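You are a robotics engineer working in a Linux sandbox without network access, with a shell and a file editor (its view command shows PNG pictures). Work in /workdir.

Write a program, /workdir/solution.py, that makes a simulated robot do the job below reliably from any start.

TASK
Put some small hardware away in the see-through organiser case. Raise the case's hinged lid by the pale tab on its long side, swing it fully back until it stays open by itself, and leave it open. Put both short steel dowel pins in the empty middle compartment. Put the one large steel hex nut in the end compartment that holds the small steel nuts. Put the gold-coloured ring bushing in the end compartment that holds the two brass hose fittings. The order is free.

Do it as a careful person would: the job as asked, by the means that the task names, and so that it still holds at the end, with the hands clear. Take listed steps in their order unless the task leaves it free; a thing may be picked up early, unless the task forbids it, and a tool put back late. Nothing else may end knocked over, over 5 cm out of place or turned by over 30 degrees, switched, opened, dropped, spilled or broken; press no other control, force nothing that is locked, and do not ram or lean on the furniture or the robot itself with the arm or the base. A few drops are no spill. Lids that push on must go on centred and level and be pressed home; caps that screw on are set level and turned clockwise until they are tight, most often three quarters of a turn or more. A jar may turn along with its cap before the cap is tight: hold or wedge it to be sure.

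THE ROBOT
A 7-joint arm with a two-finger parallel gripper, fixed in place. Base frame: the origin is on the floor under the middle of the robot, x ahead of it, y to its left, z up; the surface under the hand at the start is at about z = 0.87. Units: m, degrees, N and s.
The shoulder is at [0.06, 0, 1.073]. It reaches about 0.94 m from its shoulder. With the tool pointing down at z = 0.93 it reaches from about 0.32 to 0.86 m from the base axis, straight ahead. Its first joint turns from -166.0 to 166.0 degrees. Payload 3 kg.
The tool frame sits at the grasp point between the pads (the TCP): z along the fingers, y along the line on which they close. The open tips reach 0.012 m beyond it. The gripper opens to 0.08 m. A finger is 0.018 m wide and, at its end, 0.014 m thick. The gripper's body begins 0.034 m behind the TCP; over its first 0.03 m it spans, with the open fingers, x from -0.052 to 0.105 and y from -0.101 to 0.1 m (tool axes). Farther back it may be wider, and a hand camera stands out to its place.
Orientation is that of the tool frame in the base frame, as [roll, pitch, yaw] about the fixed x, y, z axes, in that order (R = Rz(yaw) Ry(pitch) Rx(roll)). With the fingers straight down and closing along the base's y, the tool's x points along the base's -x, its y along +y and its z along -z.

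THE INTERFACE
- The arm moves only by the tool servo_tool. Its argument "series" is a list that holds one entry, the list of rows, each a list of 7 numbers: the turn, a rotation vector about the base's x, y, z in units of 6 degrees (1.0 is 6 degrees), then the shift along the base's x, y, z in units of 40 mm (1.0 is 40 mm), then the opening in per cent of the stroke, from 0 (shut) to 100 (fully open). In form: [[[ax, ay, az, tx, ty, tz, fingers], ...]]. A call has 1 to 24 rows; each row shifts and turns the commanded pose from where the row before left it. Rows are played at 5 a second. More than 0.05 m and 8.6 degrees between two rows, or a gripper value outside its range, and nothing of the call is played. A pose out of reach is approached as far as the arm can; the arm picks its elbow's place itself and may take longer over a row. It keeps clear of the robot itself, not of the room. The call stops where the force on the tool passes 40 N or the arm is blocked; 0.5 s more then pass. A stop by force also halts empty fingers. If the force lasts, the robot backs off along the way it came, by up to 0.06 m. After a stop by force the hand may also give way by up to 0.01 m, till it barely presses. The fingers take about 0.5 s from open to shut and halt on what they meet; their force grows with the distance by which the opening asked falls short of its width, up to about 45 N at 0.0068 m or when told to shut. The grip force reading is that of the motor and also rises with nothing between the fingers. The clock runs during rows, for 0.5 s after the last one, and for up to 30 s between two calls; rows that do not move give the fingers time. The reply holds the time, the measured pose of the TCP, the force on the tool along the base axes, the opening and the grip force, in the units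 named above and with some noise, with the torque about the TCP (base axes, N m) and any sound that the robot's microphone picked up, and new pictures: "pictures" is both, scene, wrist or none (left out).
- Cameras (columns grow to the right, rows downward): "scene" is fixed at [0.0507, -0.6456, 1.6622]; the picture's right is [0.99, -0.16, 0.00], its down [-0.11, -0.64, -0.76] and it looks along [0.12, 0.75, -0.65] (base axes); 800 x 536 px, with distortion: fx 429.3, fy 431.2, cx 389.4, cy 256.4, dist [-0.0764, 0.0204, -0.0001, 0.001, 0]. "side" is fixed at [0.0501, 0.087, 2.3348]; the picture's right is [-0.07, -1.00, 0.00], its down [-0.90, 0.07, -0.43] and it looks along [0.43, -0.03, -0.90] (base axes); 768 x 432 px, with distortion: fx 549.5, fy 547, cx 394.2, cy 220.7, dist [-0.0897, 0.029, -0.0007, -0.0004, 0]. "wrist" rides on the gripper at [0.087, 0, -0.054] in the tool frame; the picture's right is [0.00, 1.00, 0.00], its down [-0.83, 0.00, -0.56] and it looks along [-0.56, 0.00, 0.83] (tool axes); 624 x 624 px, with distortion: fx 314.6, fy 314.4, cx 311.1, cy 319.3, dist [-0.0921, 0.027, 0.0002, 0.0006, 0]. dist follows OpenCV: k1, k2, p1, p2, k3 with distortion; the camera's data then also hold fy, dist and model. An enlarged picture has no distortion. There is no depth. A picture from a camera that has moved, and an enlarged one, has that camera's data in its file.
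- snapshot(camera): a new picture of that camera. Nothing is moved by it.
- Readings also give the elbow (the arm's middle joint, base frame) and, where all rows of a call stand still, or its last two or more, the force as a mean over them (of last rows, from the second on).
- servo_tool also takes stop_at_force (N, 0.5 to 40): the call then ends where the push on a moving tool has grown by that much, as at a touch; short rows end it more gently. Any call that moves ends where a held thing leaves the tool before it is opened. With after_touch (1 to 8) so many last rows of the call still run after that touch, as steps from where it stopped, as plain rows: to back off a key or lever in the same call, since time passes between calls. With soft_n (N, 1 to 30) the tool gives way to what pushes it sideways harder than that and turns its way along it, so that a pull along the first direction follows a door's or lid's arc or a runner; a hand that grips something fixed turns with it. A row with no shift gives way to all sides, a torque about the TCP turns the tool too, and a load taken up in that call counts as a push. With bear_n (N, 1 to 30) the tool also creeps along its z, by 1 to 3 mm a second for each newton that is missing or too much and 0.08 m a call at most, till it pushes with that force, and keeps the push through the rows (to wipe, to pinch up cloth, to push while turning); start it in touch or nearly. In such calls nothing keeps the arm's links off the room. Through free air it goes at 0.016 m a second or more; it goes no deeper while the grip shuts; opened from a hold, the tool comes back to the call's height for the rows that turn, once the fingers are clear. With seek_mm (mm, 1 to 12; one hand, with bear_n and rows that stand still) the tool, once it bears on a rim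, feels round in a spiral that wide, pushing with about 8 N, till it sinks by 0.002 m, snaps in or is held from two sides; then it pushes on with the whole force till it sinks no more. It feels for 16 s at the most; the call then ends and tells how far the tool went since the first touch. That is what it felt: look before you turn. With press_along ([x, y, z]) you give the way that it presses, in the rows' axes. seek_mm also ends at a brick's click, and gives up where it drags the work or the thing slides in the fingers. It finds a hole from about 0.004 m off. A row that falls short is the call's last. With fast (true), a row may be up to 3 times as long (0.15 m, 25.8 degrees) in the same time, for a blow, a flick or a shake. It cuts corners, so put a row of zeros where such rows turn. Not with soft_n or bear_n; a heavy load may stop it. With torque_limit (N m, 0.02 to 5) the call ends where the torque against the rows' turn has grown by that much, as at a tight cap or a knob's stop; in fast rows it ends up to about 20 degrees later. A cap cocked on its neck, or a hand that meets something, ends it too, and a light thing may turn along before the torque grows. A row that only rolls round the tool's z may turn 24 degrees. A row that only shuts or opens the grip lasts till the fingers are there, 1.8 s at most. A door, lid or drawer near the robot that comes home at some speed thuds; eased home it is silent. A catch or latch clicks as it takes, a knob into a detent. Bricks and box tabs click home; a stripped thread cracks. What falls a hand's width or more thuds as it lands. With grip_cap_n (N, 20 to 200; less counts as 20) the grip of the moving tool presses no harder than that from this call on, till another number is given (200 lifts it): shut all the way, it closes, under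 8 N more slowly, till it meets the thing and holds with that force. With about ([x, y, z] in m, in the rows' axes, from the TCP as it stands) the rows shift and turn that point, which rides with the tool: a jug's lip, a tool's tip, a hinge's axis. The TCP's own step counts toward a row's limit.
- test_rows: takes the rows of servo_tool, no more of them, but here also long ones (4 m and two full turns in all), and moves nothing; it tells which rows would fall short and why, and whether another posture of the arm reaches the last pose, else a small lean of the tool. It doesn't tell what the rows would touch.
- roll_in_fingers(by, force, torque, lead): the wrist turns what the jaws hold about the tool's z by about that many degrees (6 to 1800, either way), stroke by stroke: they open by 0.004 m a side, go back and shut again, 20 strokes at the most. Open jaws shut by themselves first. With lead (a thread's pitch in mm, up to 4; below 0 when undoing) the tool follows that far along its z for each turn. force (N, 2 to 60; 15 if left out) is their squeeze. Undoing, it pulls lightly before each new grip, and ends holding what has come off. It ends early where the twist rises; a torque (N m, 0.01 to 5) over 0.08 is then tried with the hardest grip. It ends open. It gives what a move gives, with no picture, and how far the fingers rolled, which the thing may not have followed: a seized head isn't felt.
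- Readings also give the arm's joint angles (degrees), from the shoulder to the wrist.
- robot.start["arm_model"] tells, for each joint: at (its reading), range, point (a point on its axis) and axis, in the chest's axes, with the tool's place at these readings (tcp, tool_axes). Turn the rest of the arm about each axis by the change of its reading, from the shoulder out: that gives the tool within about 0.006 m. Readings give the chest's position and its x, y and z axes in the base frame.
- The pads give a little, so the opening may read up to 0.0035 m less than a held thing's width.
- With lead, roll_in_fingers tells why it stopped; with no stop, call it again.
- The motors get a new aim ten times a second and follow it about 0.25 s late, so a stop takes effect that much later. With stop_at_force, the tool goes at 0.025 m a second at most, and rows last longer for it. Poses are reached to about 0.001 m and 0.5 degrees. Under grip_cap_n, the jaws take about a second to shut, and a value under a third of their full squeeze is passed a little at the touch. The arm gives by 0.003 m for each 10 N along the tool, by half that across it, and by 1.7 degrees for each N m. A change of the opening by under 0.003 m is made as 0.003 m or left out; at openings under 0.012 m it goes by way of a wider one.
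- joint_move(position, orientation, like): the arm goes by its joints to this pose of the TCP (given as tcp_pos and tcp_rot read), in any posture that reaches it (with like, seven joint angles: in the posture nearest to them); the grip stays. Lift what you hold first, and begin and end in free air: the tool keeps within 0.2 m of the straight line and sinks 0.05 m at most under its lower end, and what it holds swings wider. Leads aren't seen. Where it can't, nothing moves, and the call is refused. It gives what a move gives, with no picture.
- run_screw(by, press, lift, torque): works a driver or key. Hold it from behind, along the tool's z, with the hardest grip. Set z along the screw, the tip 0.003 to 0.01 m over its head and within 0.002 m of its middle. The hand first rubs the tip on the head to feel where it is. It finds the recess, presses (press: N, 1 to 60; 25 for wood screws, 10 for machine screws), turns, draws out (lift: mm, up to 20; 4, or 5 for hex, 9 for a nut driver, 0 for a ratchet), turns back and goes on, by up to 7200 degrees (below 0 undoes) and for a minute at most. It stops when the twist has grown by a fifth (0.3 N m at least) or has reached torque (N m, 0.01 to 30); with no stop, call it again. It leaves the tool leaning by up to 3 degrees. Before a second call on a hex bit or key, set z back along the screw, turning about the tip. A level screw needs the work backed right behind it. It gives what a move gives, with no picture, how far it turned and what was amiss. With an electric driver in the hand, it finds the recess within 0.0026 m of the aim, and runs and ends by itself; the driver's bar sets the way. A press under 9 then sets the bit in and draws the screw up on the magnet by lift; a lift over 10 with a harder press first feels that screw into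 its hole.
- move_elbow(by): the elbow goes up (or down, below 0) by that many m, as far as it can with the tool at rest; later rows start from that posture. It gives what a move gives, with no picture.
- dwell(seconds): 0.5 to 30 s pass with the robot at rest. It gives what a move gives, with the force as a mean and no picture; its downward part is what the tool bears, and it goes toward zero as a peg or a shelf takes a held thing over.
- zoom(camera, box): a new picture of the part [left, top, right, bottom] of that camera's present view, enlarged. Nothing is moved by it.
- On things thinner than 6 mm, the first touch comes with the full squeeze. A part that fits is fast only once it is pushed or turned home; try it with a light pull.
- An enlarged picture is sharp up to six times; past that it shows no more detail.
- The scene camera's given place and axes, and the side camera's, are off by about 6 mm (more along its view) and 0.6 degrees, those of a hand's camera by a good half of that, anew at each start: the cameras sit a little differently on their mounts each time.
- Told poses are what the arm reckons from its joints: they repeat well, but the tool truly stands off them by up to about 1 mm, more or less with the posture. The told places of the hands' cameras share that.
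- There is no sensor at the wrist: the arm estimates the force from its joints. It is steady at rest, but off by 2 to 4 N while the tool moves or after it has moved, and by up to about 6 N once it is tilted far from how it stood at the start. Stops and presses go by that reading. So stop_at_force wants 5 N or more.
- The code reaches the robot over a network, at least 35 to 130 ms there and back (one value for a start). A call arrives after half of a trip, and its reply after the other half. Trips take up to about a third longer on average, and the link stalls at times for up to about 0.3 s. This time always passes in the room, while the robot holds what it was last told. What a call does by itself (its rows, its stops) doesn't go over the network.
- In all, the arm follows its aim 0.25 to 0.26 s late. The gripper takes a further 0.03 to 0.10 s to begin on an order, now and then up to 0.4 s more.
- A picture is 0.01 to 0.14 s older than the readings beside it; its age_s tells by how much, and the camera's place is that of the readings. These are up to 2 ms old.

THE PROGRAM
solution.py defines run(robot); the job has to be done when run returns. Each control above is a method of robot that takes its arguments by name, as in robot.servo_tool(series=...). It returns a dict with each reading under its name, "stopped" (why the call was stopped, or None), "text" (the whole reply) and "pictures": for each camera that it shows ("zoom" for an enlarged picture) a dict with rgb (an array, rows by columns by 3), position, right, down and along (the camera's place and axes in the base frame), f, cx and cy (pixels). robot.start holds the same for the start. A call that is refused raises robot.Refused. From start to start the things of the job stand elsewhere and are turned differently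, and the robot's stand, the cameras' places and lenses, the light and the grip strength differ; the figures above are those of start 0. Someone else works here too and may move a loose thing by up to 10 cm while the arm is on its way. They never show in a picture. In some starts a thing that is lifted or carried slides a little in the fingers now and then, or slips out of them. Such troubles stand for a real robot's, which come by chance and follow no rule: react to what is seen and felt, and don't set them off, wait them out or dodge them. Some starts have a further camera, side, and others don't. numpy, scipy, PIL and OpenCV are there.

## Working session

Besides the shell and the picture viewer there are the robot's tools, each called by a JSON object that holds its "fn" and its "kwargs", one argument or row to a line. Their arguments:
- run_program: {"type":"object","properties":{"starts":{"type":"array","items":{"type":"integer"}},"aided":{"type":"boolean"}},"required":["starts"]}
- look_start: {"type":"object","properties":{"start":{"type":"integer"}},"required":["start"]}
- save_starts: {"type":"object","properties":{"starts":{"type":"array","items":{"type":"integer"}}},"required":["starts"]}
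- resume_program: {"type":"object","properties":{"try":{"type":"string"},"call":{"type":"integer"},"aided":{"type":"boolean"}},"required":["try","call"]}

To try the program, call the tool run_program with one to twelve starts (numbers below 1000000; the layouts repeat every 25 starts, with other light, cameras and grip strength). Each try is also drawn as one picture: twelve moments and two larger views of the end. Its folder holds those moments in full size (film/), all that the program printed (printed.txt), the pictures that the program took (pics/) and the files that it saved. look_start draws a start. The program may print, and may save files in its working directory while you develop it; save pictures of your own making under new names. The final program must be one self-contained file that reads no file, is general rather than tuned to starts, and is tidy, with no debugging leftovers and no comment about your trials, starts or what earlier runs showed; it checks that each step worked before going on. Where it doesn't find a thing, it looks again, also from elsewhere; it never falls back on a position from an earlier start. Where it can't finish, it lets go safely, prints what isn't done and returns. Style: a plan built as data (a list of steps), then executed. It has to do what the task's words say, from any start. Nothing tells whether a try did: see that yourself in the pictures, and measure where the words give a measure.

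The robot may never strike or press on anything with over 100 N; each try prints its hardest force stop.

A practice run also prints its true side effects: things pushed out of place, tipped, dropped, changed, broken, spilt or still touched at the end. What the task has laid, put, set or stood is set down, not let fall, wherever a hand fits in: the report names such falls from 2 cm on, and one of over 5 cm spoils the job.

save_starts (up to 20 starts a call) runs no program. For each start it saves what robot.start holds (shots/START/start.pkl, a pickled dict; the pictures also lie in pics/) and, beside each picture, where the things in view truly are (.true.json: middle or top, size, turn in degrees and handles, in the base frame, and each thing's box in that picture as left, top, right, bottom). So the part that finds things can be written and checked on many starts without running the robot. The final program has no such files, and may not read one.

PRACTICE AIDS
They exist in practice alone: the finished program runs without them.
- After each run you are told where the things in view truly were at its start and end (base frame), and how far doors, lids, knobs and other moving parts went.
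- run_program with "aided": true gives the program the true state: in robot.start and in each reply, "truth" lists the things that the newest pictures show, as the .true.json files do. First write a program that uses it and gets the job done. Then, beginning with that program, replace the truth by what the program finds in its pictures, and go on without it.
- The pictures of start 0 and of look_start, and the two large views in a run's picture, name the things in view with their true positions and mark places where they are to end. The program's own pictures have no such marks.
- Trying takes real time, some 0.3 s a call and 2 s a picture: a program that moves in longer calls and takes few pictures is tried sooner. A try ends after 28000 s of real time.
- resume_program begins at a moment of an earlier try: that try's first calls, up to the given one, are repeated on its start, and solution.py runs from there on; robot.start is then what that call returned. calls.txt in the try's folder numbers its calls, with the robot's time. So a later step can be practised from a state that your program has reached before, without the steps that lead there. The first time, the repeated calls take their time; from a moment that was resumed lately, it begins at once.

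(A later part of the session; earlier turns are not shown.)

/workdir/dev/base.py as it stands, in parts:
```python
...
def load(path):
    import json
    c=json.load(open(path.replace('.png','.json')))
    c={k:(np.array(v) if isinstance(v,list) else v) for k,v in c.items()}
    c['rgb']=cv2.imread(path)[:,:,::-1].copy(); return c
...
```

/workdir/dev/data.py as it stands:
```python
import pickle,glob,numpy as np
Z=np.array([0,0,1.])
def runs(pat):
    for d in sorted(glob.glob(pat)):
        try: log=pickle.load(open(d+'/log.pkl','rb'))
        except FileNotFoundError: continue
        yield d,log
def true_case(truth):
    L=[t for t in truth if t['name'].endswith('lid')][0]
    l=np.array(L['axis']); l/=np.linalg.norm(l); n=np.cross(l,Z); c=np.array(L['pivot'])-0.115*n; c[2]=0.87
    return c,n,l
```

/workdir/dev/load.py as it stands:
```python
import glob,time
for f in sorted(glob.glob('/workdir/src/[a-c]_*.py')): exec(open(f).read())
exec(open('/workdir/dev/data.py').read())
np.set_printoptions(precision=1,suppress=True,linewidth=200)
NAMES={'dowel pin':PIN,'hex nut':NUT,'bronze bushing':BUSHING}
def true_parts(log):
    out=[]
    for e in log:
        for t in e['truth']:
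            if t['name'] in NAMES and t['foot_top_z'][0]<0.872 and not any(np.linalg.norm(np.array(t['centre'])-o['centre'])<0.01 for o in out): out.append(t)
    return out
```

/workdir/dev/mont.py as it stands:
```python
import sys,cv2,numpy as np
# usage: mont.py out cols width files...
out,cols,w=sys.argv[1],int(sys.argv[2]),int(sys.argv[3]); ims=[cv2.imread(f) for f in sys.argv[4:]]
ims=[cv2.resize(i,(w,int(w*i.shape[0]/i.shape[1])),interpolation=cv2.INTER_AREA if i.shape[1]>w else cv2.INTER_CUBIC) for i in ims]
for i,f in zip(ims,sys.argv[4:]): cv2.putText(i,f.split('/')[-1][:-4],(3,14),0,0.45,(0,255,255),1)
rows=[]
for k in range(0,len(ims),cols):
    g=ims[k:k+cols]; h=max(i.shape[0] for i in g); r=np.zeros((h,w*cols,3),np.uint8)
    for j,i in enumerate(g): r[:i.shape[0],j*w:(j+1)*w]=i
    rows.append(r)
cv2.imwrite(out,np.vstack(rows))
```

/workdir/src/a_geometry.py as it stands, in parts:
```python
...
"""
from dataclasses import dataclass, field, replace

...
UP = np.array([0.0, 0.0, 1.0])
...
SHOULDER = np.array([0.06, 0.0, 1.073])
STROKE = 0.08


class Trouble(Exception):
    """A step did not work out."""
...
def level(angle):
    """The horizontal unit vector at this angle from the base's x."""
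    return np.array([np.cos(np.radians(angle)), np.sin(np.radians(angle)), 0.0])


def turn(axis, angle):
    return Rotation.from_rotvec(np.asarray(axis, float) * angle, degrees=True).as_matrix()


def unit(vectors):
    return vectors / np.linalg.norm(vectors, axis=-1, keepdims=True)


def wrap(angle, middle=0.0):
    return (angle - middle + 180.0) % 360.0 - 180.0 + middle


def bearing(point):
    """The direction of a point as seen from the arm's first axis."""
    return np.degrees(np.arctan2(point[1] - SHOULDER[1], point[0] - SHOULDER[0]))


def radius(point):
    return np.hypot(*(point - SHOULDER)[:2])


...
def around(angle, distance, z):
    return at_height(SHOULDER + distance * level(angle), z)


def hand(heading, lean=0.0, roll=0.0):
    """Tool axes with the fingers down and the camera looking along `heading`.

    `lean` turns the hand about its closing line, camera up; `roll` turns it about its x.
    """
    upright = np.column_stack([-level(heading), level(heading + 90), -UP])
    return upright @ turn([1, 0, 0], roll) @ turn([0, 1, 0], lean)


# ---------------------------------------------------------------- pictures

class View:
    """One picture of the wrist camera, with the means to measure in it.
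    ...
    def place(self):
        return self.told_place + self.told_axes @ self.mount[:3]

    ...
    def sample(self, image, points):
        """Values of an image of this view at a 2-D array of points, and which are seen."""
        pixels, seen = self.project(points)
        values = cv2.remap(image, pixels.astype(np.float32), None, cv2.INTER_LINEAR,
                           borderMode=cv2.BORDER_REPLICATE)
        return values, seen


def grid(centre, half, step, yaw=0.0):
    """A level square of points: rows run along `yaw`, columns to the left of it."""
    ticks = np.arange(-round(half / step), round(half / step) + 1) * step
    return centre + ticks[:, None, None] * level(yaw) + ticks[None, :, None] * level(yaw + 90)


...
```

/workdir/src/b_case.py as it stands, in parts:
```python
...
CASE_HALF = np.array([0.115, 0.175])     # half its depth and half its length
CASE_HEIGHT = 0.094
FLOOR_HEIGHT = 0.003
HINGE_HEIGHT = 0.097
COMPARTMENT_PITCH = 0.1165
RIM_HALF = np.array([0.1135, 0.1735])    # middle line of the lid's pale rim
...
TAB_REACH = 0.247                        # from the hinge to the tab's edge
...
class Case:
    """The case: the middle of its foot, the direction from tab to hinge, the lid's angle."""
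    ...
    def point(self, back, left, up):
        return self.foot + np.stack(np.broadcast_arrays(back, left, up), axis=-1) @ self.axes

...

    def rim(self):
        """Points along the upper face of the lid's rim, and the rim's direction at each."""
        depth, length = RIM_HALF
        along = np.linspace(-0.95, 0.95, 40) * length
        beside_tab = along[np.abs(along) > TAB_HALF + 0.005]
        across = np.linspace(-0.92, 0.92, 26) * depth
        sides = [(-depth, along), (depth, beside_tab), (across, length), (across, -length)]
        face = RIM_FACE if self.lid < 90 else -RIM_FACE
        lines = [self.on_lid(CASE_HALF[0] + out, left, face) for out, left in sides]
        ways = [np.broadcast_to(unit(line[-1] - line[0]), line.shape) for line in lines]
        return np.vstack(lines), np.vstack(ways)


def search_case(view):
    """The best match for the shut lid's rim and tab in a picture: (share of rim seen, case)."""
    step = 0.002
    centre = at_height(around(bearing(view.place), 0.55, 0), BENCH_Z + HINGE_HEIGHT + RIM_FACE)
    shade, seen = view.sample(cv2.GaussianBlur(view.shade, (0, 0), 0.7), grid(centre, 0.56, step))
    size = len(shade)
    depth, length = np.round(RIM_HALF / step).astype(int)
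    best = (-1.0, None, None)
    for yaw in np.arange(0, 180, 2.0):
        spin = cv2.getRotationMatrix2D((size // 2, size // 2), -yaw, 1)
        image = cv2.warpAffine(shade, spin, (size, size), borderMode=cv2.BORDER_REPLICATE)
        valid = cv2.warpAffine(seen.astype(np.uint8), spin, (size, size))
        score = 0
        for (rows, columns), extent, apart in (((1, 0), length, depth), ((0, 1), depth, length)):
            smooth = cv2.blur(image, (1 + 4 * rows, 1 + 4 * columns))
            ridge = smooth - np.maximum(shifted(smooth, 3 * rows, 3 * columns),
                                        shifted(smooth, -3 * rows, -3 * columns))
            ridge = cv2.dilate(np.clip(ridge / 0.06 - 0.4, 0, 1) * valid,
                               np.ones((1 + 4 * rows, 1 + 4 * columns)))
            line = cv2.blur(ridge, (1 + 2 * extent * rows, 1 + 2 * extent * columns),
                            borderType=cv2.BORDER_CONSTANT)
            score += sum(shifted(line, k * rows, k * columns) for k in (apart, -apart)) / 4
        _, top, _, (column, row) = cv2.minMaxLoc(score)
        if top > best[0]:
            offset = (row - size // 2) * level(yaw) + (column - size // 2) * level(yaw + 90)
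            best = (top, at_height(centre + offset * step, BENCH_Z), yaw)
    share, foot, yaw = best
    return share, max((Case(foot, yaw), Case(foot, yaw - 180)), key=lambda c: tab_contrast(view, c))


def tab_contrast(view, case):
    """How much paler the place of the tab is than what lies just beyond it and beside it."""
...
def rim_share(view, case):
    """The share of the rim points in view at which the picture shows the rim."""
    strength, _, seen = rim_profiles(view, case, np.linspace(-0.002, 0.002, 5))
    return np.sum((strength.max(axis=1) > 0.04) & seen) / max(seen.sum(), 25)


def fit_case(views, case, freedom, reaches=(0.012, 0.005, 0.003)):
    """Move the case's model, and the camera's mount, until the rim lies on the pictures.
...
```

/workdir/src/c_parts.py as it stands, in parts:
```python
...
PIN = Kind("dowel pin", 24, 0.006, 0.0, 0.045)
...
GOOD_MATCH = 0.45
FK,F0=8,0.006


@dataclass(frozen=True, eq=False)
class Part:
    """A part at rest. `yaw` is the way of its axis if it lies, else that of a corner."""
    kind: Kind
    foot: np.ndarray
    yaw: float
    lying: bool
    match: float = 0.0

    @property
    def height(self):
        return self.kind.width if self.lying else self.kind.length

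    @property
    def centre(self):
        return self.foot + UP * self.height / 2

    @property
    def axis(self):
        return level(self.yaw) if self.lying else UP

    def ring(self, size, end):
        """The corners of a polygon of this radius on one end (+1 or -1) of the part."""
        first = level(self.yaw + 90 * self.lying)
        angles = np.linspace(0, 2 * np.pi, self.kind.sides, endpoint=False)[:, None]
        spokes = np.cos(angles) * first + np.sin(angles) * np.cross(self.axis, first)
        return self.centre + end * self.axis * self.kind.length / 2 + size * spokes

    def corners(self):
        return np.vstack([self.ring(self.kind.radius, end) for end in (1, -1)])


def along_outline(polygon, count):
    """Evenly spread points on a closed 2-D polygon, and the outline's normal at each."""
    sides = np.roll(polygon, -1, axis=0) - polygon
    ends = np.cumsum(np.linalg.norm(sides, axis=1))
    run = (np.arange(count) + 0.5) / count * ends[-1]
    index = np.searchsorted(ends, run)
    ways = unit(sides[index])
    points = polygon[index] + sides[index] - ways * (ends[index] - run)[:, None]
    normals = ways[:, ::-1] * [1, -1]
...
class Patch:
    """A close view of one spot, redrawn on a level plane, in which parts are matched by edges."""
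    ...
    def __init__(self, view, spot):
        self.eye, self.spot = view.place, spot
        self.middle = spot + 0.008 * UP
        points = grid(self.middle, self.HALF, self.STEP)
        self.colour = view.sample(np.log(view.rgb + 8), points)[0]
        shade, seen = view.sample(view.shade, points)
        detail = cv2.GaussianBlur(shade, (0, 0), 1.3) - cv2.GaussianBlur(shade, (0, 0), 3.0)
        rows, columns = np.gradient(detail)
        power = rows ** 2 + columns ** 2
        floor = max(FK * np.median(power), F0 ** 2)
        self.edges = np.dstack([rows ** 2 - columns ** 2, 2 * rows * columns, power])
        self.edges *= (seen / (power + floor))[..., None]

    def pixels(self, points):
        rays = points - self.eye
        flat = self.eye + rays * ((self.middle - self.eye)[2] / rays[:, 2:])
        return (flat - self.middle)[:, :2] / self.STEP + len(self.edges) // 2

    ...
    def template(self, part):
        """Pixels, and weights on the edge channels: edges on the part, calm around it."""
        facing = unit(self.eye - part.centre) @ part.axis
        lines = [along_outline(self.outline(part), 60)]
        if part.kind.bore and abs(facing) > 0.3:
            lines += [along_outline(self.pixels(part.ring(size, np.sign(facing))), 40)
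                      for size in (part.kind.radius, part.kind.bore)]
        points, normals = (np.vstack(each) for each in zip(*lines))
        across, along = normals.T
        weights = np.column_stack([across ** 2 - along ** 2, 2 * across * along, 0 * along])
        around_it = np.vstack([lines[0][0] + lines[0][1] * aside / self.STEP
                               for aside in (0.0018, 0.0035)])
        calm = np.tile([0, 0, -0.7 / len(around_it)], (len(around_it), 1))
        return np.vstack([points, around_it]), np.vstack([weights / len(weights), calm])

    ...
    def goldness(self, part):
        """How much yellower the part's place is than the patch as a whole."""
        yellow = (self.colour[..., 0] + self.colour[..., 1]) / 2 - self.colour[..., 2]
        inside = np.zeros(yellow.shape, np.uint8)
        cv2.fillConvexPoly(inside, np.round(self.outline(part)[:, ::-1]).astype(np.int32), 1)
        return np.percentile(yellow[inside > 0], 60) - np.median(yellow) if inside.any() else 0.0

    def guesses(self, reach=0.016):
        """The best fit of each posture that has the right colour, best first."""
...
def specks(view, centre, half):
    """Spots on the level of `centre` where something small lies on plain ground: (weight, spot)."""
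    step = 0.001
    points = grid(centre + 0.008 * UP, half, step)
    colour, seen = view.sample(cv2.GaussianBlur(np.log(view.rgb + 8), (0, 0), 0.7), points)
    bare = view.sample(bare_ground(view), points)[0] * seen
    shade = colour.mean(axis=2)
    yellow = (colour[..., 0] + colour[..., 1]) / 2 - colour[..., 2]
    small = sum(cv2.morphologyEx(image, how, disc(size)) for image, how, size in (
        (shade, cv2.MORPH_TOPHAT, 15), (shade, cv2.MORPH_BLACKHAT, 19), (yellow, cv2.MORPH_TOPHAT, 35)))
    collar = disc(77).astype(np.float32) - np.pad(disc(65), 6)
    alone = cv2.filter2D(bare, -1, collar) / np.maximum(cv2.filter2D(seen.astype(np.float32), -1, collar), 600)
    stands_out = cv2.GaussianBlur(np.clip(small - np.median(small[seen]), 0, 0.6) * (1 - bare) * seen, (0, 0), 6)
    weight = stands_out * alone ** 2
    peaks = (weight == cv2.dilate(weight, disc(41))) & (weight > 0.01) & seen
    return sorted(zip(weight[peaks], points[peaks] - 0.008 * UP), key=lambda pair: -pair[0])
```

View /tmp/o.png

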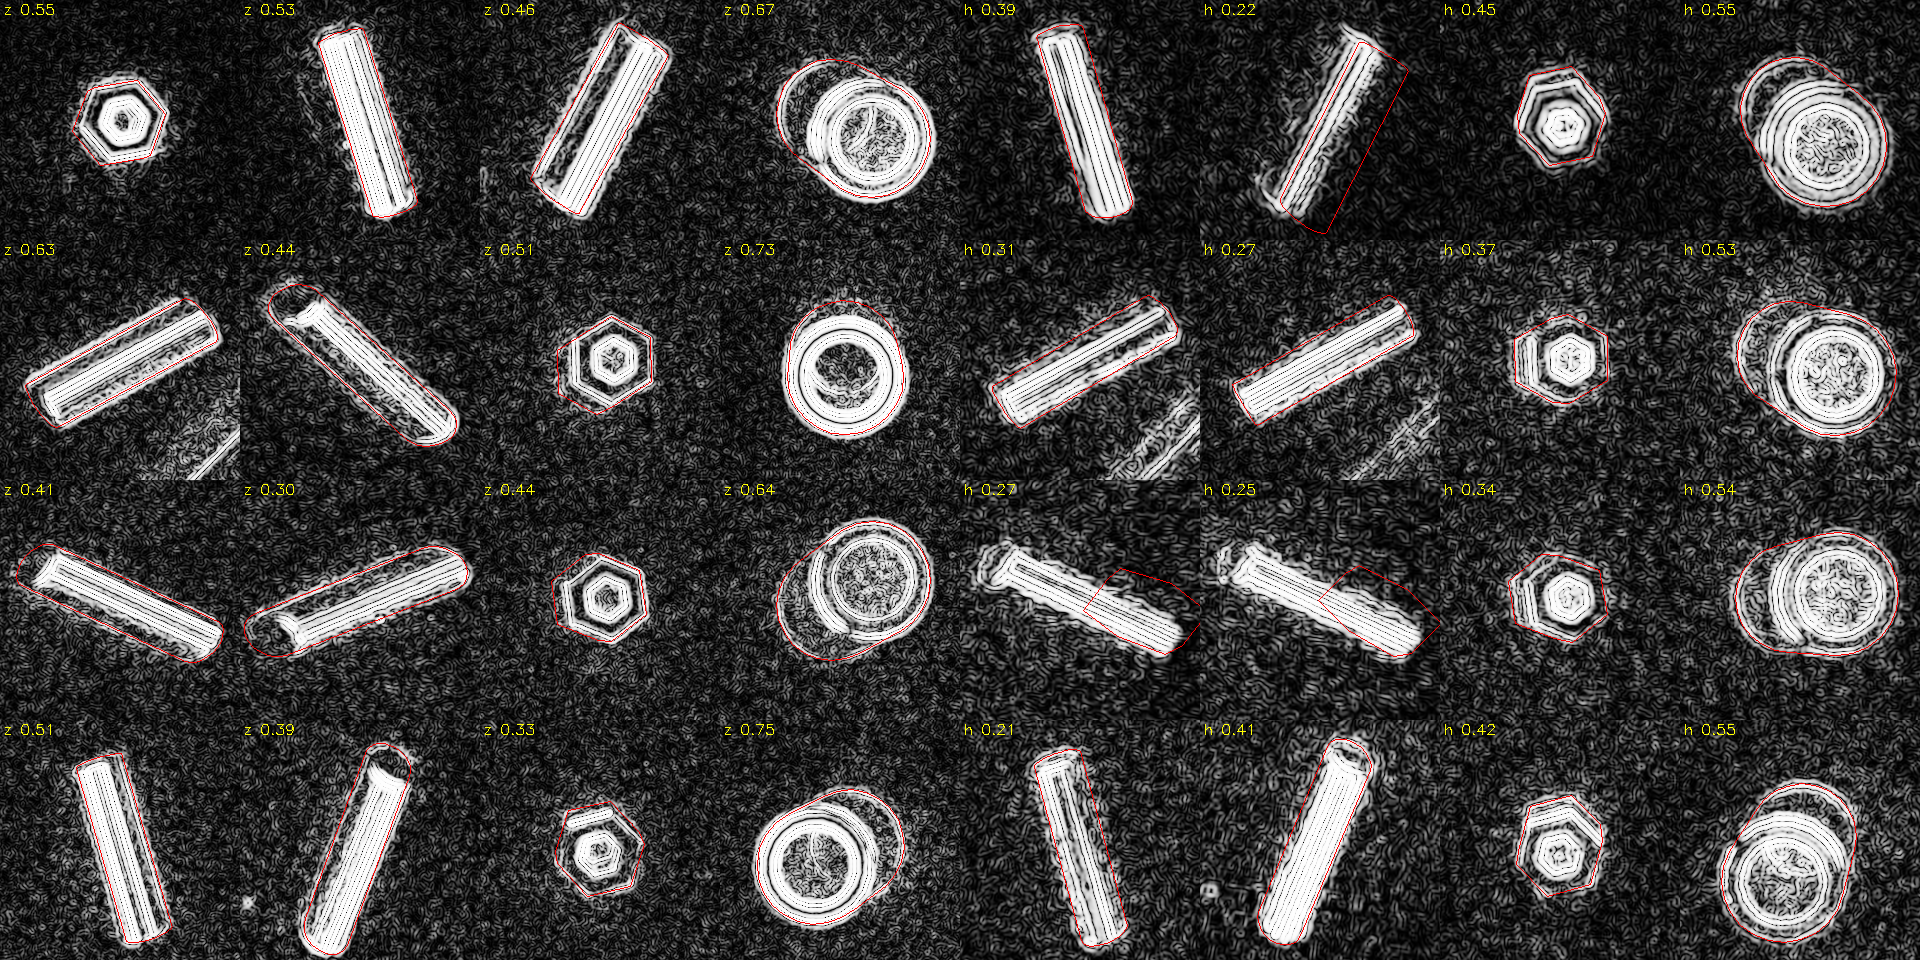

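```bash
cd /workdir; python3 - <<'E'
s=open('/workdir/src/c_parts.py').read()
s=s.replace("""        self.edges = np.dstack([rows ** 2 - columns ** 2, 2 * rows * columns, power])
        self.edges *= (seen / (power + floor))[..., None]
""","""        ways = np.dstack([rows ** 2 - columns ** 2, 2 * rows * columns]) * (seen / (power + floor))[..., None]
        ways = cv2.GaussianBlur(ways, (0, 0), SG)
        self.edges = np.dstack([ways, np.linalg.norm(ways, axis=2)]).astype(np.float32)
""").replace("FK,F0=8,0.006","FK,F0,SG,CW=8,0.006,1.5,0.7")
s=s.replace("""        points, normals = (np.vstack(each) for each in zip(*lines))
""","""        if part.kind is PIN:
            run, aside = np.linspace(-0.021, 0.021, 12)[:, None], level(part.yaw + 90)
            up = unit(np.cross(part.axis, np.cross(self.eye - part.centre, part.axis)))
            for angle in (-40, -13, 13, 40):
                stripe = part.centre + PIN.radius * turn(part.axis, angle) @ up + run * part.axis
                lines.append((self.pixels(stripe), np.tile(aside[:2], (len(run), 1))))
        points, normals = (np.vstack(each) for each in zip(*lines))
""").replace("-0.7 / len(around_it)","-CW / len(around_it)")
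open('/workdir/src/c_parts.py','w').write(s)
E
cat > /tmp/t7.py <<'E'
import sys
exec(open('dev/load.py').read())
D=[e for e in pickle.load(open('/tmp/parts.pkl','rb')) if e['tag'][0]=='z']
for FK,F0,SG,CW in eval(sys.argv[1]):
    R={k:[] for k in NAMES}
    for e in D:
        v=View(e['pic'],e['mount'],e['gap']); G=Patch(v,e['spot']).guesses(); t=e['t']; k=NAMES[t['name']]
        ok=[g for g in G if g.kind is k and g.lying==(k is PIN)][0]; other=max([g.match for g in G if g is not ok]+[0])
        R[t['name']].append((ok.match,ok.match-other,np.linalg.norm((ok.centre-t['centre'])[:2])*1000))
    print(FK,F0,SG,CW,*['| %s match min %.2f mean %.2f margin min %.2f err mean %.1f max %.1f'%(k[:3],np.min(r,0)[0],np.mean(r,0)[0],np.min(r,0)[1],np.mean(r,0)[2],np.max(r,0)[2]) for k,r in R.items()])
E
python3 /tmp/t7.py "[(8,0.006,1.5,0.7),(3,0.003,1.5,0.7),(3,0.003,2.2,0.7)]" & python3 /tmp/t7.py "[(2,0.002,1.5,0.7),(3,0.003,1.0,0.7),(3,0.003,1.5,1.0)]"; wait
```

```text
2 0.002 1.5 0.7 | dow match min 0.23 mean 0.44 margin min 0.08 err mean 2.5 max 6.5 | hex match min 0.36 mean 0.46 margin min 0.25 err mean 1.8 max 4.2 | bro match min 0.52 mean 0.61 margin min 0.27 err mean 1.5 max 2.8
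3 0.003 1.0 0.7 | dow match min 0.24 mean 0.44 margin min 0.11 err mean 2.8 max 7.9 | hex match min 0.36 mean 0.48 margin min 0.25 err mean 1.7 max 4.2 | bro match min 0.54 mean 0.63 margin min 0.30 err mean 1.5 max 2.8
3 0.003 1.5 1.0 | dow match min 0.19 mean 0.38 margin min 0.13 err mean 2.8 max 7.9 | hex match min 0.32 mean 0.42 margin min 0.27 err mean 1.8 max 4.3 | bro match min 0.48 mean 0.57 margin min 0.29 err mean 1.6 max 2.8
8 0.006 1.5 0.7 | dow match min 0.22 mean 0.44 margin min 0.06 err mean 2.6 max 8.0 | hex match min 0.36 mean 0.48 margin min 0.23 err mean 1.7 max 4.3 | bro match min 0.53 mean 0.64 margin min 0.28 err mean 1.5 max 2.7
3 0.003 1.5 0.7 | dow match min 0.24 mean 0.44 margin min 0.11 err mean 2.5 max 6.5 | hex match min 0.36 mean 0.48 margin min 0.25 err mean 1.8 max 4.3 | bro match min 0.53 mean 0.62 margin min 0.28 err mean 1.5 max 2.8
3 0.003 2.2 0.7 | dow match min 0.23 mean 0.44 margin min 0.08 err mean 2.4 max 6.6 | hex match min 0.35 mean 0.47 margin min 0.23 err mean 1.8 max 4.4 | bro match min 0.51 mean 0.62 margin min 0.27 err mean 1.6 max 2.9
```

```bash
cd /workdir; ls runs/006_start6/pics runs/007_start6/pics | grep png | tr '\n' ' '; python3 -c "
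import pickle; s=pickle.load(open('shots/0/start.pkl','rb')); print(s['arm_model']['range']); print(s.keys())"; python3 dev/mont.py /tmp/o.png 4 480 $(ls runs/007_start6/pics/*wrist.png | head -12)
```

```text
000_scene.png 000_side.png 000_wrist.png 006_scene.png 006_wrist.png 021_wrist.png 030_scene.png 030_wrist.png 031_side.png 032_wrist.png 034_wrist.png 047_wrist.png 048_wrist.png 055_wrist.png 056_wrist.png 057_wrist.png 062_scene.png 062_wrist.png 064_wrist.png 065_wrist.png 067_wrist.png 073_wrist.png 074_wrist.png 075_wrist.png 080_scene.png 080_wrist.png 082_wrist.png [[-164.0, 164.0], [-99.0, 99.0], [-164.0, 164.0], [6.0, 174.0], [-164.0, 164.0], [-33.0, 179.0], [-209.0, 119.0]]
dict_keys(['stopped', 'text', 'clock', 'tcp_pos', 'tcp_rot', 'force', 'ft_torque', 'finger_gap', 'grip_force', 'joint angles', 'elbow', 'chest position', 'chest axes', 'pictures', 'arm_model'])
```

View /tmp/o.png

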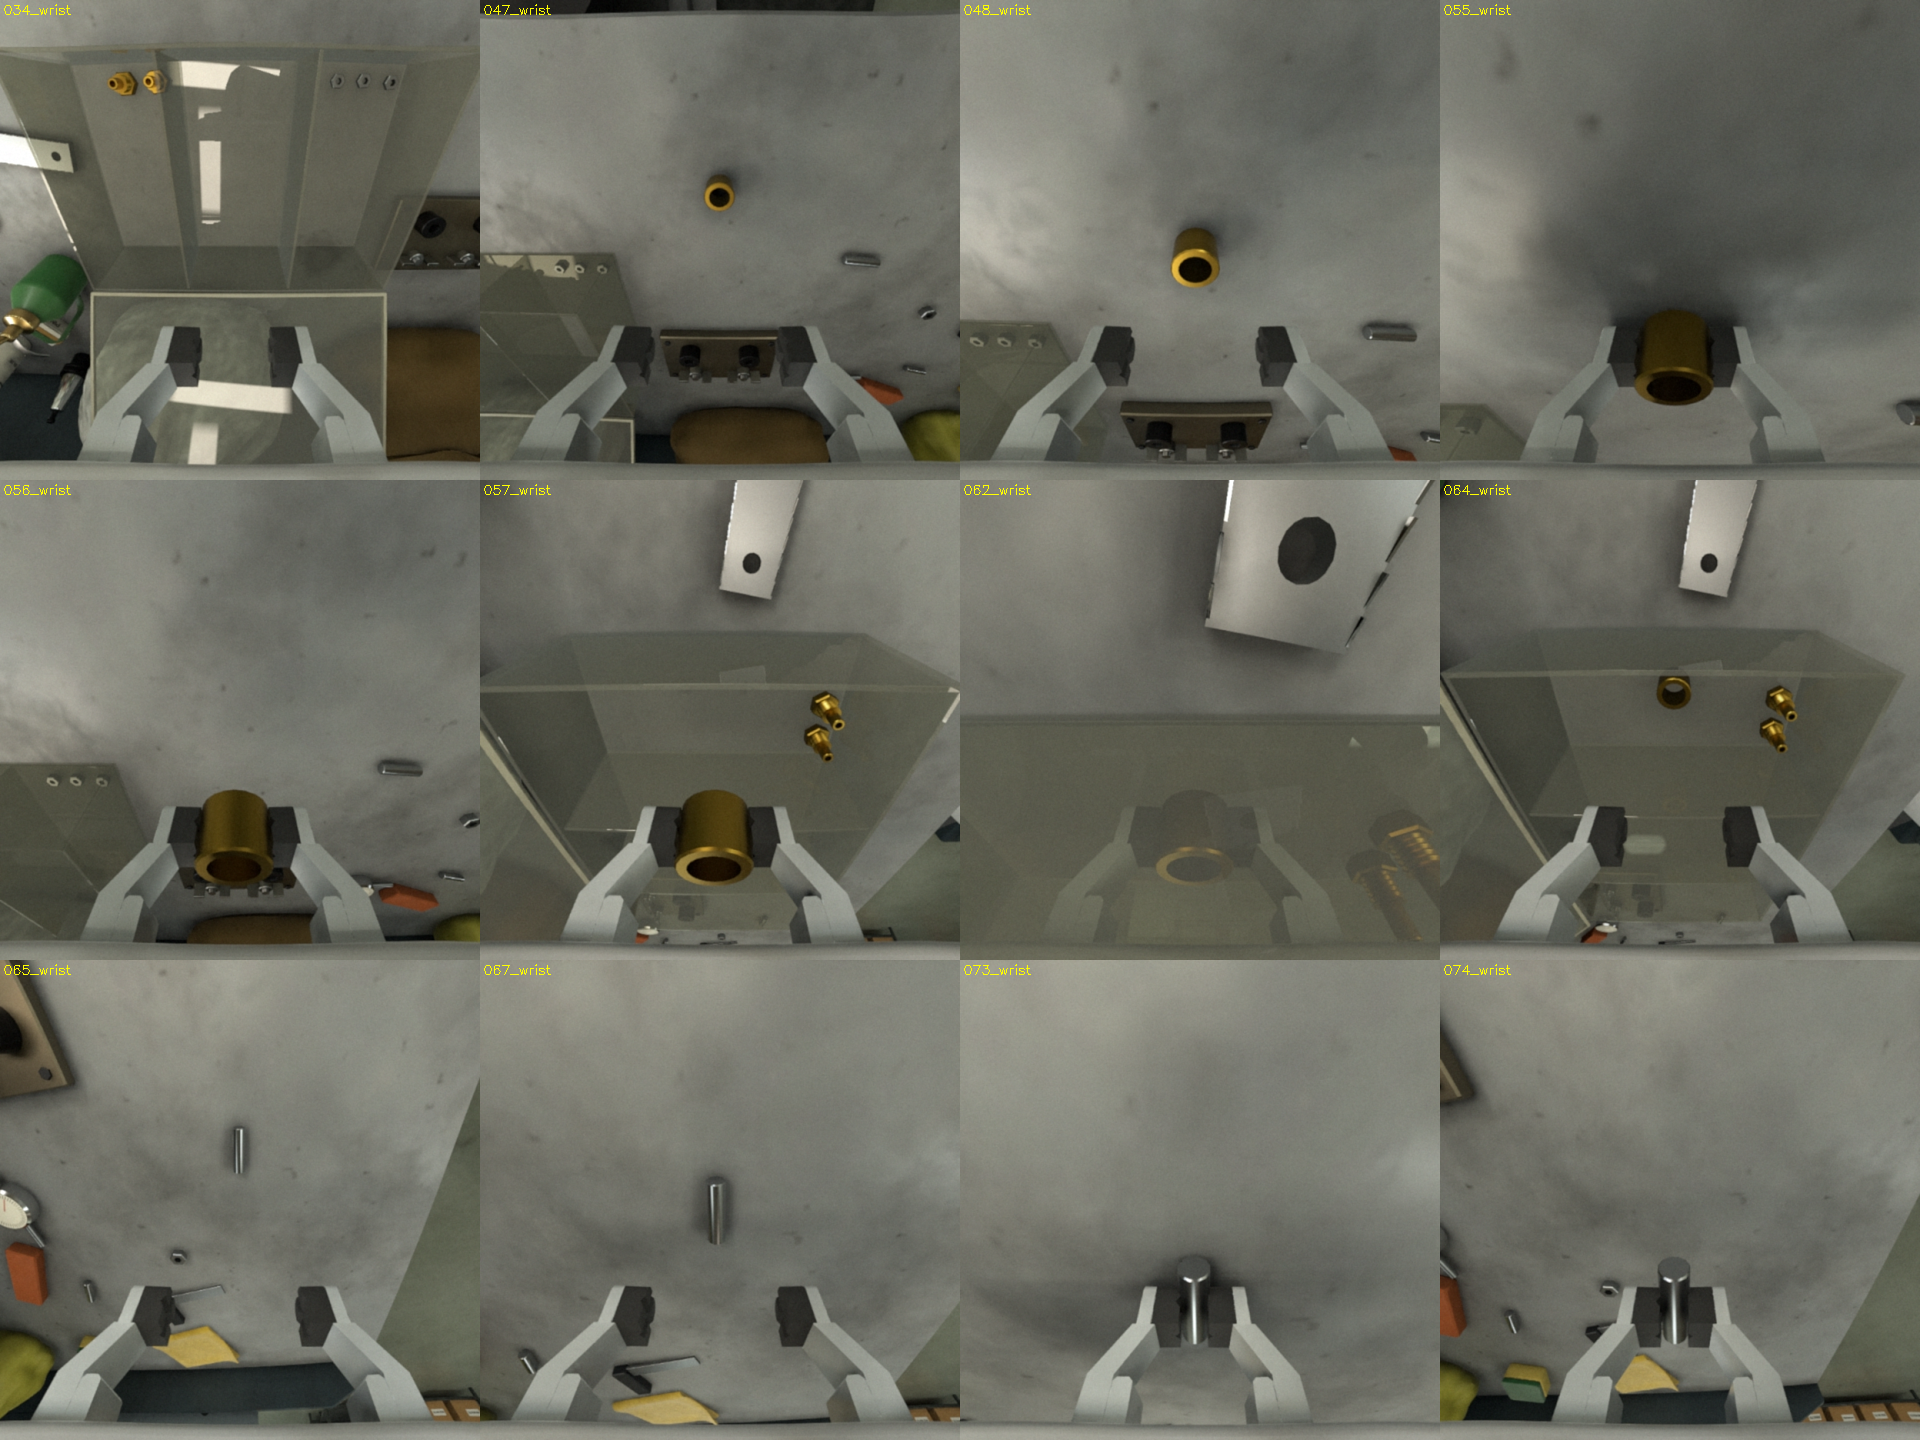

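```bash
cd /workdir; grep -h -i "fall short" runs/*/printed.txt | cut -c1-500 | sort | uniq | head -8; grep -h -i "stopp" runs/*/printed.txt | cut -c1-200 | sort | uniq | head; head -c 900 runs/007_start6/calls.txt; ls runs/007_start6; cat runs/008_start25/pics/$(ls runs/008_start25/pics | grep zoom | grep json | head -1)
```

```text
{'stopped': None, 'text': 'would fall short: row 1 (row 1: the arm is stretched; short by 0.52 m and 0.0 degrees; no clear posture reaches the last pose from here)', 'would fall short': 'row 1 (row 1: the arm is stretched; short by 0.52 m and 0.0 degrees; no clear posture reaches the last pose from here)', 'truth': [{'name': 'fitting organiser box lid', 'centre': [0.597, -0.11, 0.967], 'handles': [[0.476, -0.11, 0.966]], 'moves': 'turns', 'axis': [0.0, 1.0, 0.0], 'pivot': [0.715, -0.11, 0.967], 
STOPPED stopped in row 11: the force on the tool changed by as much as was asked; the commanded pose now lies on the row's line, as far along as the tool got
STOPPED stopped in row 12: the force on the tool changed by as much as was asked; the commanded pose now lies on the row's line, as far along as the tool got
STOPPED stopped in row 13: the force on the tool changed by as much as was asked; the commanded pose now lies on the row's line, as far along as the tool got
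STOPPED stopped in row 9: the force on the tool changed by as much as was asked; the commanded pose now lies on the row's line, as far along as the tool got
floor t 108.2 p [0.3025, -0.4046, 0.8875] F [-0.1, 1.0, 2.4] gap 0.0107 25.9 slid [0. 0. 0.] ['stopped in row 12']
floor t 75.5 p [0.2217, -0.4875, 0.8878] F [-0.1, 1.1, 1.1] gap 0.027 25.9 slid [0. 0. 0.] ['stopped in row 13']
touch t 57.4 p [0.387, -0.046, 0.8827] F [0.5, 0.6, 1.0] gap 0.0522 0.1 slid [0. 0. 0.] ['stopped in row 9']
touch t 90.0 p [0.5695, 0.0101, 0.8825] F [0.4, 1.3, -0.6] gap 0.0522 0.1 slid [0. 0. 0.] ['stopped in row 11']
{'stopped': None, 'text': 'would fall short: row 1 (row 1: the arm is stretched; short by 0.52 m and 0.0 degrees; no clear posture reaches the last pose from here)', 'would fall short': 'row 1 (row 1:
1 4.6 s servo_tool
2 6.6 s servo_tool
3 9.2 s servo_tool
4 10.5 s servo_tool
5 11.8 s servo_tool
6 13.7 s servo_tool
7 14.8 s servo_tool
8 16.2 s servo_tool
9 17.8 s servo_tool
10 19.4 s servo_tool
11 21.0 s servo_tool
12 22.8 s servo_tool
13 24.2 s servo_tool
14 25.2 s servo_tool
15 26.2 s servo_tool
16 27.2 s servo_tool
17 28.7 s dwell
18 28.8 s snapshot
19 29.8 s servo_tool
20 30.8 s servo_tool
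21 31.8 s servo_tool
22 32.8 s servo_tool
23 33.8 s dwell
24 34.9 s dwell
25 36.7 s servo_tool
26 36.8 s snapshot
27 40.1 s servo_tool
28 41.1 s servo_tool
29 41.9 s servo_tool
30 42.7 s servo_tool
31 43.5 s servo_tool
32 44.3 s servo_tool
33 45.1 s servo_tool
34 45.8 s servo_tool
35 46.6 s servo_tool
36 47.4 s servo_tool
37 48.2 s servo_tool
38 50.8 s servo_tool
39 52.0 s servo_tool
40 55.1 s servo_tool
41 57.4 s servo_tool
42 58.5 s dwell
43 59.3 s servo_tool
44 60.3 s servo_tool
45 62.1 s secalls.txt
film
film.png
pics
printed.txt
solution.py
{"position": [0.4334, 0.0005, 1.3341], "right": [-0.0067, 1.0, 0.0008], "down": [0.8257, 0.0051, 0.5641], "along": [0.564, 0.0044, -0.8257], "f": 1632.4, "cx": -53.9, "cy": 1639.3, "age_s": 0.031}
```

```bash
cd /workdir; python3 - <<'E'
s=open('src/a_geometry.py').read()
old=s[s.index("def hand(heading"):s.index("# ---------------------------------------------------------------- pictures")]
new='''@dataclass(frozen=True, eq=False)
class Pose:
    """The hand at `place`, fingers down, with the camera looking along `heading`.

    `lean` turns the hand about its closing line, camera up; `roll` turns it about its x.
    """
    place: np.ndarray
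    heading: float
    lean: float = 0.0
    roll: float = 0.0

    @staticmethod
    def measured(reading):
        axes = Rotation.from_euler("xyz", reading["tcp_rot"], degrees=True).as_matrix()
        heading, roll, lean = Rotation.from_matrix(axes * [-1, 1, -1]).as_euler("ZXY", degrees=True)
        return Pose(np.array(reading["tcp_pos"], float), heading, lean, -roll)

    @property
    def axes(self):
        angles = [self.heading, -self.roll, self.lean]
        return Rotation.from_euler("ZXY", angles, degrees=True).as_matrix() * [-1, 1, -1]

    @property
    def spin(self):
        """How far the wrist is turned against the arm, counted within its range."""
        return wrap(self.heading - bearing(self.place), np.mean(SPIN_RANGE))

    @property
    def stretch(self):
        """The distance that the upper arm and the forearm have to span."""
        way = self.axes[:, 2]
        span = self.place - 0.21 * way - SHOULDER
        return np.linalg.norm(span - 0.088 * unit(span - way * (span @ way)))

    def moved(self, shift):
        return replace(self, place=self.place + shift)

    def backed(self, distance):
        return self.moved(-distance * self.axes[:, 2])

    def backed_to(self, z):
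        return self.backed((self.place[2] - z) / self.axes[2, 2])


def swing(start, goal):
    """Poses that lead round the robot from start to goal without overwinding the wrist."""
    first, last = (np.array([bearing(p.place), p.spin, p.lean, p.roll, radius(p.place), p.place[2]])
                   for p in (start, goal))
    count = int(np.abs(last - first)[:4].max() / 14) + 1
    return [Pose(around(angle, distance, z), angle + spin, lean, roll)
            for angle, spin, lean, roll, distance, z in np.linspace(first, last, count + 1)[1:]]


def box_points(*spans, step=0.009):
    """Points on the faces of a box, given by its spans in x, y and z."""
    ticks = [np.linspace(low, high, int(np.ceil((high - low) / step)) + 1) for low, high in spans]
    points = np.stack(np.meshgrid(*ticks), axis=-1).reshape(-1, 3)
    return points[(points[..., None] == np.array(spans)).any(axis=(1, 2))]


def box_distance(points, *spans):
    low, high = np.array(spans).T
    return np.linalg.norm(np.maximum(np.maximum(low - points, points - high), 0), axis=-1)


# The hand without its fingers, in the tool frame: body, connector, camera, its bracket, wrist.
HAND_BODY = np.vstack([
    box_points((-0.025, 0.025), (-0.101, 0.101), (-0.05, -0.034)),
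    box_points((-0.031, 0.031), (-0.101, 0.101), (-0.1, -0.05)),
    box_points((-0.052, -0.031), (-0.035, 0.035), (-0.1, -0.05)),
    box_points((0.073, 0.108), (-0.03, 0.03), (-0.09, -0.053)),
    box_points((0.031, 0.073), (-0.01, 0.01), (-0.1, -0.086)),
    box_points((-0.045, 0.045), (-0.045, 0.045), (-0.29, -0.1), step=0.025)])


def finger_points(gap):
    """Points on both fingers in the tool frame; the fingers thicken toward their roots."""
    points = box_points((-0.009, 0.009), (0.0, 0.014), (-0.034, 0.012), step=0.005)
    points[:, 1] = gap / 2 + points[:, 1] * np.interp(points[:, 2], [-0.034, 0.0], [1.9, 1.0])
    return np.vstack([points, points * [1, -1, 1]])


'''
s=s.replace(old,new).replace("STROKE = 0.08\n","STROKE = 0.08\nSPIN_RANGE = (-108.0, 198.0)\nMOST_STRETCH = 0.712\n")
s=s.replace("from dataclasses import dataclass, field, replace","from dataclasses import dataclass, replace")
open('src/a_geometry.py','w').write(s)

s=open('src/b_case.py').read()
s=s.replace('''    def rim(self):
''','''    def covers(self, point):
        return bool(np.all(np.abs(self.local(point)[:2]) < CASE_HALF))

    def clearance(self, points):
        """The least distance from these points to the walls, the dividers and the lid."""
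        depth, length = CASE_HALF
        local, high = self.local(points), (0.0, CASE_HEIGHT)
        folded = np.abs(local) * [1, 1, 0] + local * UP
        lid_axes = np.array([self.on_lid(*way) - self.on_lid(0, 0, 0) for way in np.eye(3)])
        on_lid = (points - self.on_lid(0, 0, 0)) @ lid_axes.T
        return min(each.min() for each in (
            box_distance(folded, (depth - WALL, depth), (0, length), high),
            box_distance(folded, (0, depth), (length - WALL, length), high),
            box_distance(folded, (0, depth), COMPARTMENT_PITCH / 2 + np.array([-WALL, WALL]) / 2, high),
            box_distance(on_lid, (0, TAB_REACH), (-length, length), (-0.004, 0.004))))

    def rim(self):
''').replace("FLOOR_HEIGHT = 0.003\n","FLOOR_HEIGHT = 0.003\nWALL = 0.003\n")
s=s.replace('''    share, foot, yaw = best
    return share, max((Case(foot, yaw), Case(foot, yaw - 180)), key=lambda c: tab_contrast(view, c))
''','''    share, foot, yaw = best
    case = fit_case([view], Case(foot, yaw), [0.02, 0.02, 0, 3, 0, 0, 0])
    return share, max((case, replace(case, yaw=case.yaw - 180)), key=lambda c: tab_contrast(view, c))
''')
s+='''

def follow_case(view, case):
    """The case as this picture shows it now, with its lid's angle; None if it is not made out."""
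    pale = cv2.morphologyEx(cv2.GaussianBlur(view.shade, (0, 0), 0.7), cv2.MORPH_TOPHAT, np.ones((9, 9)))
    pale = cv2.GaussianBlur(cv2.dilate(np.clip(pale / 0.15 - 0.3, 0, 1), np.ones((3, 3))), (0, 0), 1.5)

    def best_shift(guess, shifts):
        values, seen = view.sample(pale, guess.rim()[0] + shifts[:, None])
        scores = (values * seen).sum(axis=1) / np.maximum(seen.sum(axis=1), 60)
        return scores.max(), replace(guess, foot=guess.foot + shifts[scores.argmax()])

    in_place = ((replace(case, lid=lid), np.zeros((1, 3))) for lid in np.arange(0, 151, 1.5))
    far_and_wide = grid(np.zeros(3), 0.11, 0.005).reshape(-1, 3)
    displaced = ((replace(case, yaw=case.yaw + yaw), far_and_wide) for yaw in np.arange(-30, 31, 2))
    for search in (in_place, displaced):
        ranked = sorted((best_shift(*each) for each in search), key=lambda pair: -pair[0])
        fits = [fit_case([view], guess, [0.01, 0.01, 0, 2, 3, 0, 0]) for _, guess in ranked[:3]]
        found = max(fits, key=lambda fit: rim_share(view, fit))
        if rim_share(view, found) > 0.6:
            return found
    return None


def brass_seen(view, case, left):
    """How much of an end compartment's floor is covered by something yellow."""
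    back, aside = np.mgrid[-0.11:0.11:0.002, -0.052:0.052:0.002]
    yellow, seen = view.sample(yellowness(np.log(view.rgb + 8)), case.point(back, left + aside, 0.012))
    return np.mean((yellow - np.median(yellow) > 0.3) & seen)
'''
open('src/b_case.py','w').write(s)

s=open('src/a_geometry.py').read()
s+='''

def yellowness(log_colour):
    return (log_colour[..., 0] + log_colour[..., 1]) / 2 - log_colour[..., 2]
'''
open('src/a_geometry.py','w').write(s)
s=open('src/c_parts.py').read()
s=s.replace("yellow = (self.colour[..., 0] + self.colour[..., 1]) / 2 - self.colour[..., 2]","yellow = yellowness(self.colour)")
s=s.replace("yellow = (colour[..., 0] + colour[..., 1]) / 2 - colour[..., 2]","yellow = yellowness(colour)")
s=s.replace("for aside in (0.0018, 0.0035)","for aside in (0.002, 0.004)").replace("FK,F0,SG,CW=8,0.006,1.5,0.7","FK,F0,SG,CW=3,0.003,1.5,0.7")
open('src/c_parts.py','w').write(s)
E
cat > /tmp/t8.py <<'E'
exec(open('dev/load.py').read())
C=Case(np.array([0.6,0,0.87]),0,143)
for lean in (0,4,8,12,16,20):
    print(lean,np.array([C.clearance((P:=Pose(C.point(0,off,0.0176),-90,lean)).place+np.vstack([HAND_BODY*[1,0.5,1],finger_points(0.045)])@P.axes.T)*1000 for off in np.arange(0,0.041,0.004)]))
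print(len(HAND_BODY),len(finger_points(0.04)))
p=Pose(np.array([0.86,0,0.93]),0); print(p.stretch,p.axes)
from scipy.spatial.transform import Rotation as R
p=Pose(np.array([0.5,0,1]),-80,45,-65); q=Pose.measured(dict(tcp_pos=p.place,tcp_rot=R.from_matrix(p.axes).as_euler('xyz',degrees=True))); print(q,p.axes)
for d,log in runs('runs/008_*'):
    c,n,l=true_case(log[-1]['truth']); yaw=np.degrees(np.arctan2(n[1],n[0])); T=Case(c,yaw); mount=np.zeros(6); out=[]
    for e in log:
        if e['tag']=='ring':
            v=View(e['pic'],mount,e['gap']); s,C=search_case(v)
            if s>0.4: out.append(f"{s:.2f}/{np.linalg.norm(C.foot-c)*1000:.0f}/{wrap(C.yaw-yaw):.0f}/{tab_contrast(v,C):.2f},{tab_contrast(v,replace(C,yaw=C.yaw+180)):.2f}")
    v=View(log[-4]['pic'],mount,0.08); t0=time.time()
    F=follow_case(v,Case(c+[0.05,-0.06,0],yaw+11))
    print(d[-2:],*out,F and (T.local(F.foot)*1000,round(F.lid,1)),'%.1f'%(time.time()-t0))
E
python3 /tmp/t8.py
```

```text
0 [4.7 8.8 9.6 9.6 9.7 5.7 1.7 0.  0.  0.  0.1]
4 [ 0.   3.6  7.6 11.5 12.7  9.3  5.3  1.3  0.   0.   0. ]
8 [ 0.   0.   1.7  5.7  9.7 13.   9.   5.   1.   0.   0. ]
12 [ 0.   0.   0.   0.6  3.7  7.3 11.1  8.8  4.8  0.8  0. ]
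16 [0.  0.  0.  0.  0.  1.5 5.5 9.  8.7 4.7 0.7]
20 [0.  0.  0.  0.  0.  0.  0.  1.7 5.7 8.2 4.2]
1654 332
0.7151454397533414 [[-1.  0. -0.]
 [-0.  1. -0.]
 [-0.  0. -1.]]
Pose(place=array([0.5, 0. , 1. ]), heading=np.float64(-80.00000000000001), lean=np.float64(45.00000000000001), roll=np.float64(-65.00000000000003)) [[-0.8  0.4  0.5]
 [ 0.6  0.1  0.8]
 [ 0.3  0.9 -0.3]]
25 0.68/2/-0/0.79,-0.26 0.81/3/-0/0.51,-0.28 0.41/3/180/0.04,0.00 (array([-1.8, -0.2,  0. ]), np.float64(-1.2)) 2.3
26 0.56/8/-0/0.82,-0.26 0.88/5/-0/0.64,-0.14 0.45/2/180/0.07,0.07 (array([ 3.2, -1.7,  0. ]), np.float64(1.9)) 2.4
27 0.56/2/-0/0.78,-0.07 0.94/2/-0/0.67,-0.20 (array([ -1.5, -41.7,   0. ]), np.float64(143.0)) 0.9
28 0.91/7/0/0.65,0.03 0.59/5/0/0.52,-0.07 (array([-0.1, -4.7,  0. ]), np.float64(-1.1)) 1.9
29 0.56/1/0/0.74,-0.02 0.95/1/0/0.66,-0.01 (array([-0.1,  0.3,  0. ]), np.float64(0.6)) 2.0
30 0.55/2/0/0.86,0.02 0.90/3/0/0.76,-0.02 (array([2.9, 0.1, 0. ]), np.float64(-0.3)) 1.9
31 0.58/1/-0/0.55,0.19 0.80/2/-0/0.47,-0.05 (array([-1. ,  0.9,  0. ]), np.float64(0.1)) 1.7
32 0.50/3/0/0.79,-0.01 0.93/2/0/0.61,-0.02 0.54/1/0/0.64,-0.36 (array([ -2. , -37.9,   0. ]), np.float64(144.0)) 0.8
33 0.91/3/-0/0.47,-0.23 0.51/2/0/0.45,-0.10 (array([1.2, 1.1, 0. ]), np.float64(0.9)) 2.1
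34 0.63/6/-0/0.68,0.03 0.84/1/0/0.50,-0.10 (array([3.6, 0.7, 0. ]), np.float64(1.6)) 2.4
35 0.63/5/-0/0.70,-0.24 0.78/3/0/0.57,-0.33 0.40/1/180/0.00,0.00 (array([-1.7, -2.1,  0. ]), np.float64(-0.6)) 2.2
36 0.90/4/0/0.72,-0.06 0.77/2/0/0.51,-0.17 (array([-2.8, -1.3,  0. ]), np.float64(0.9)) 2.1
```

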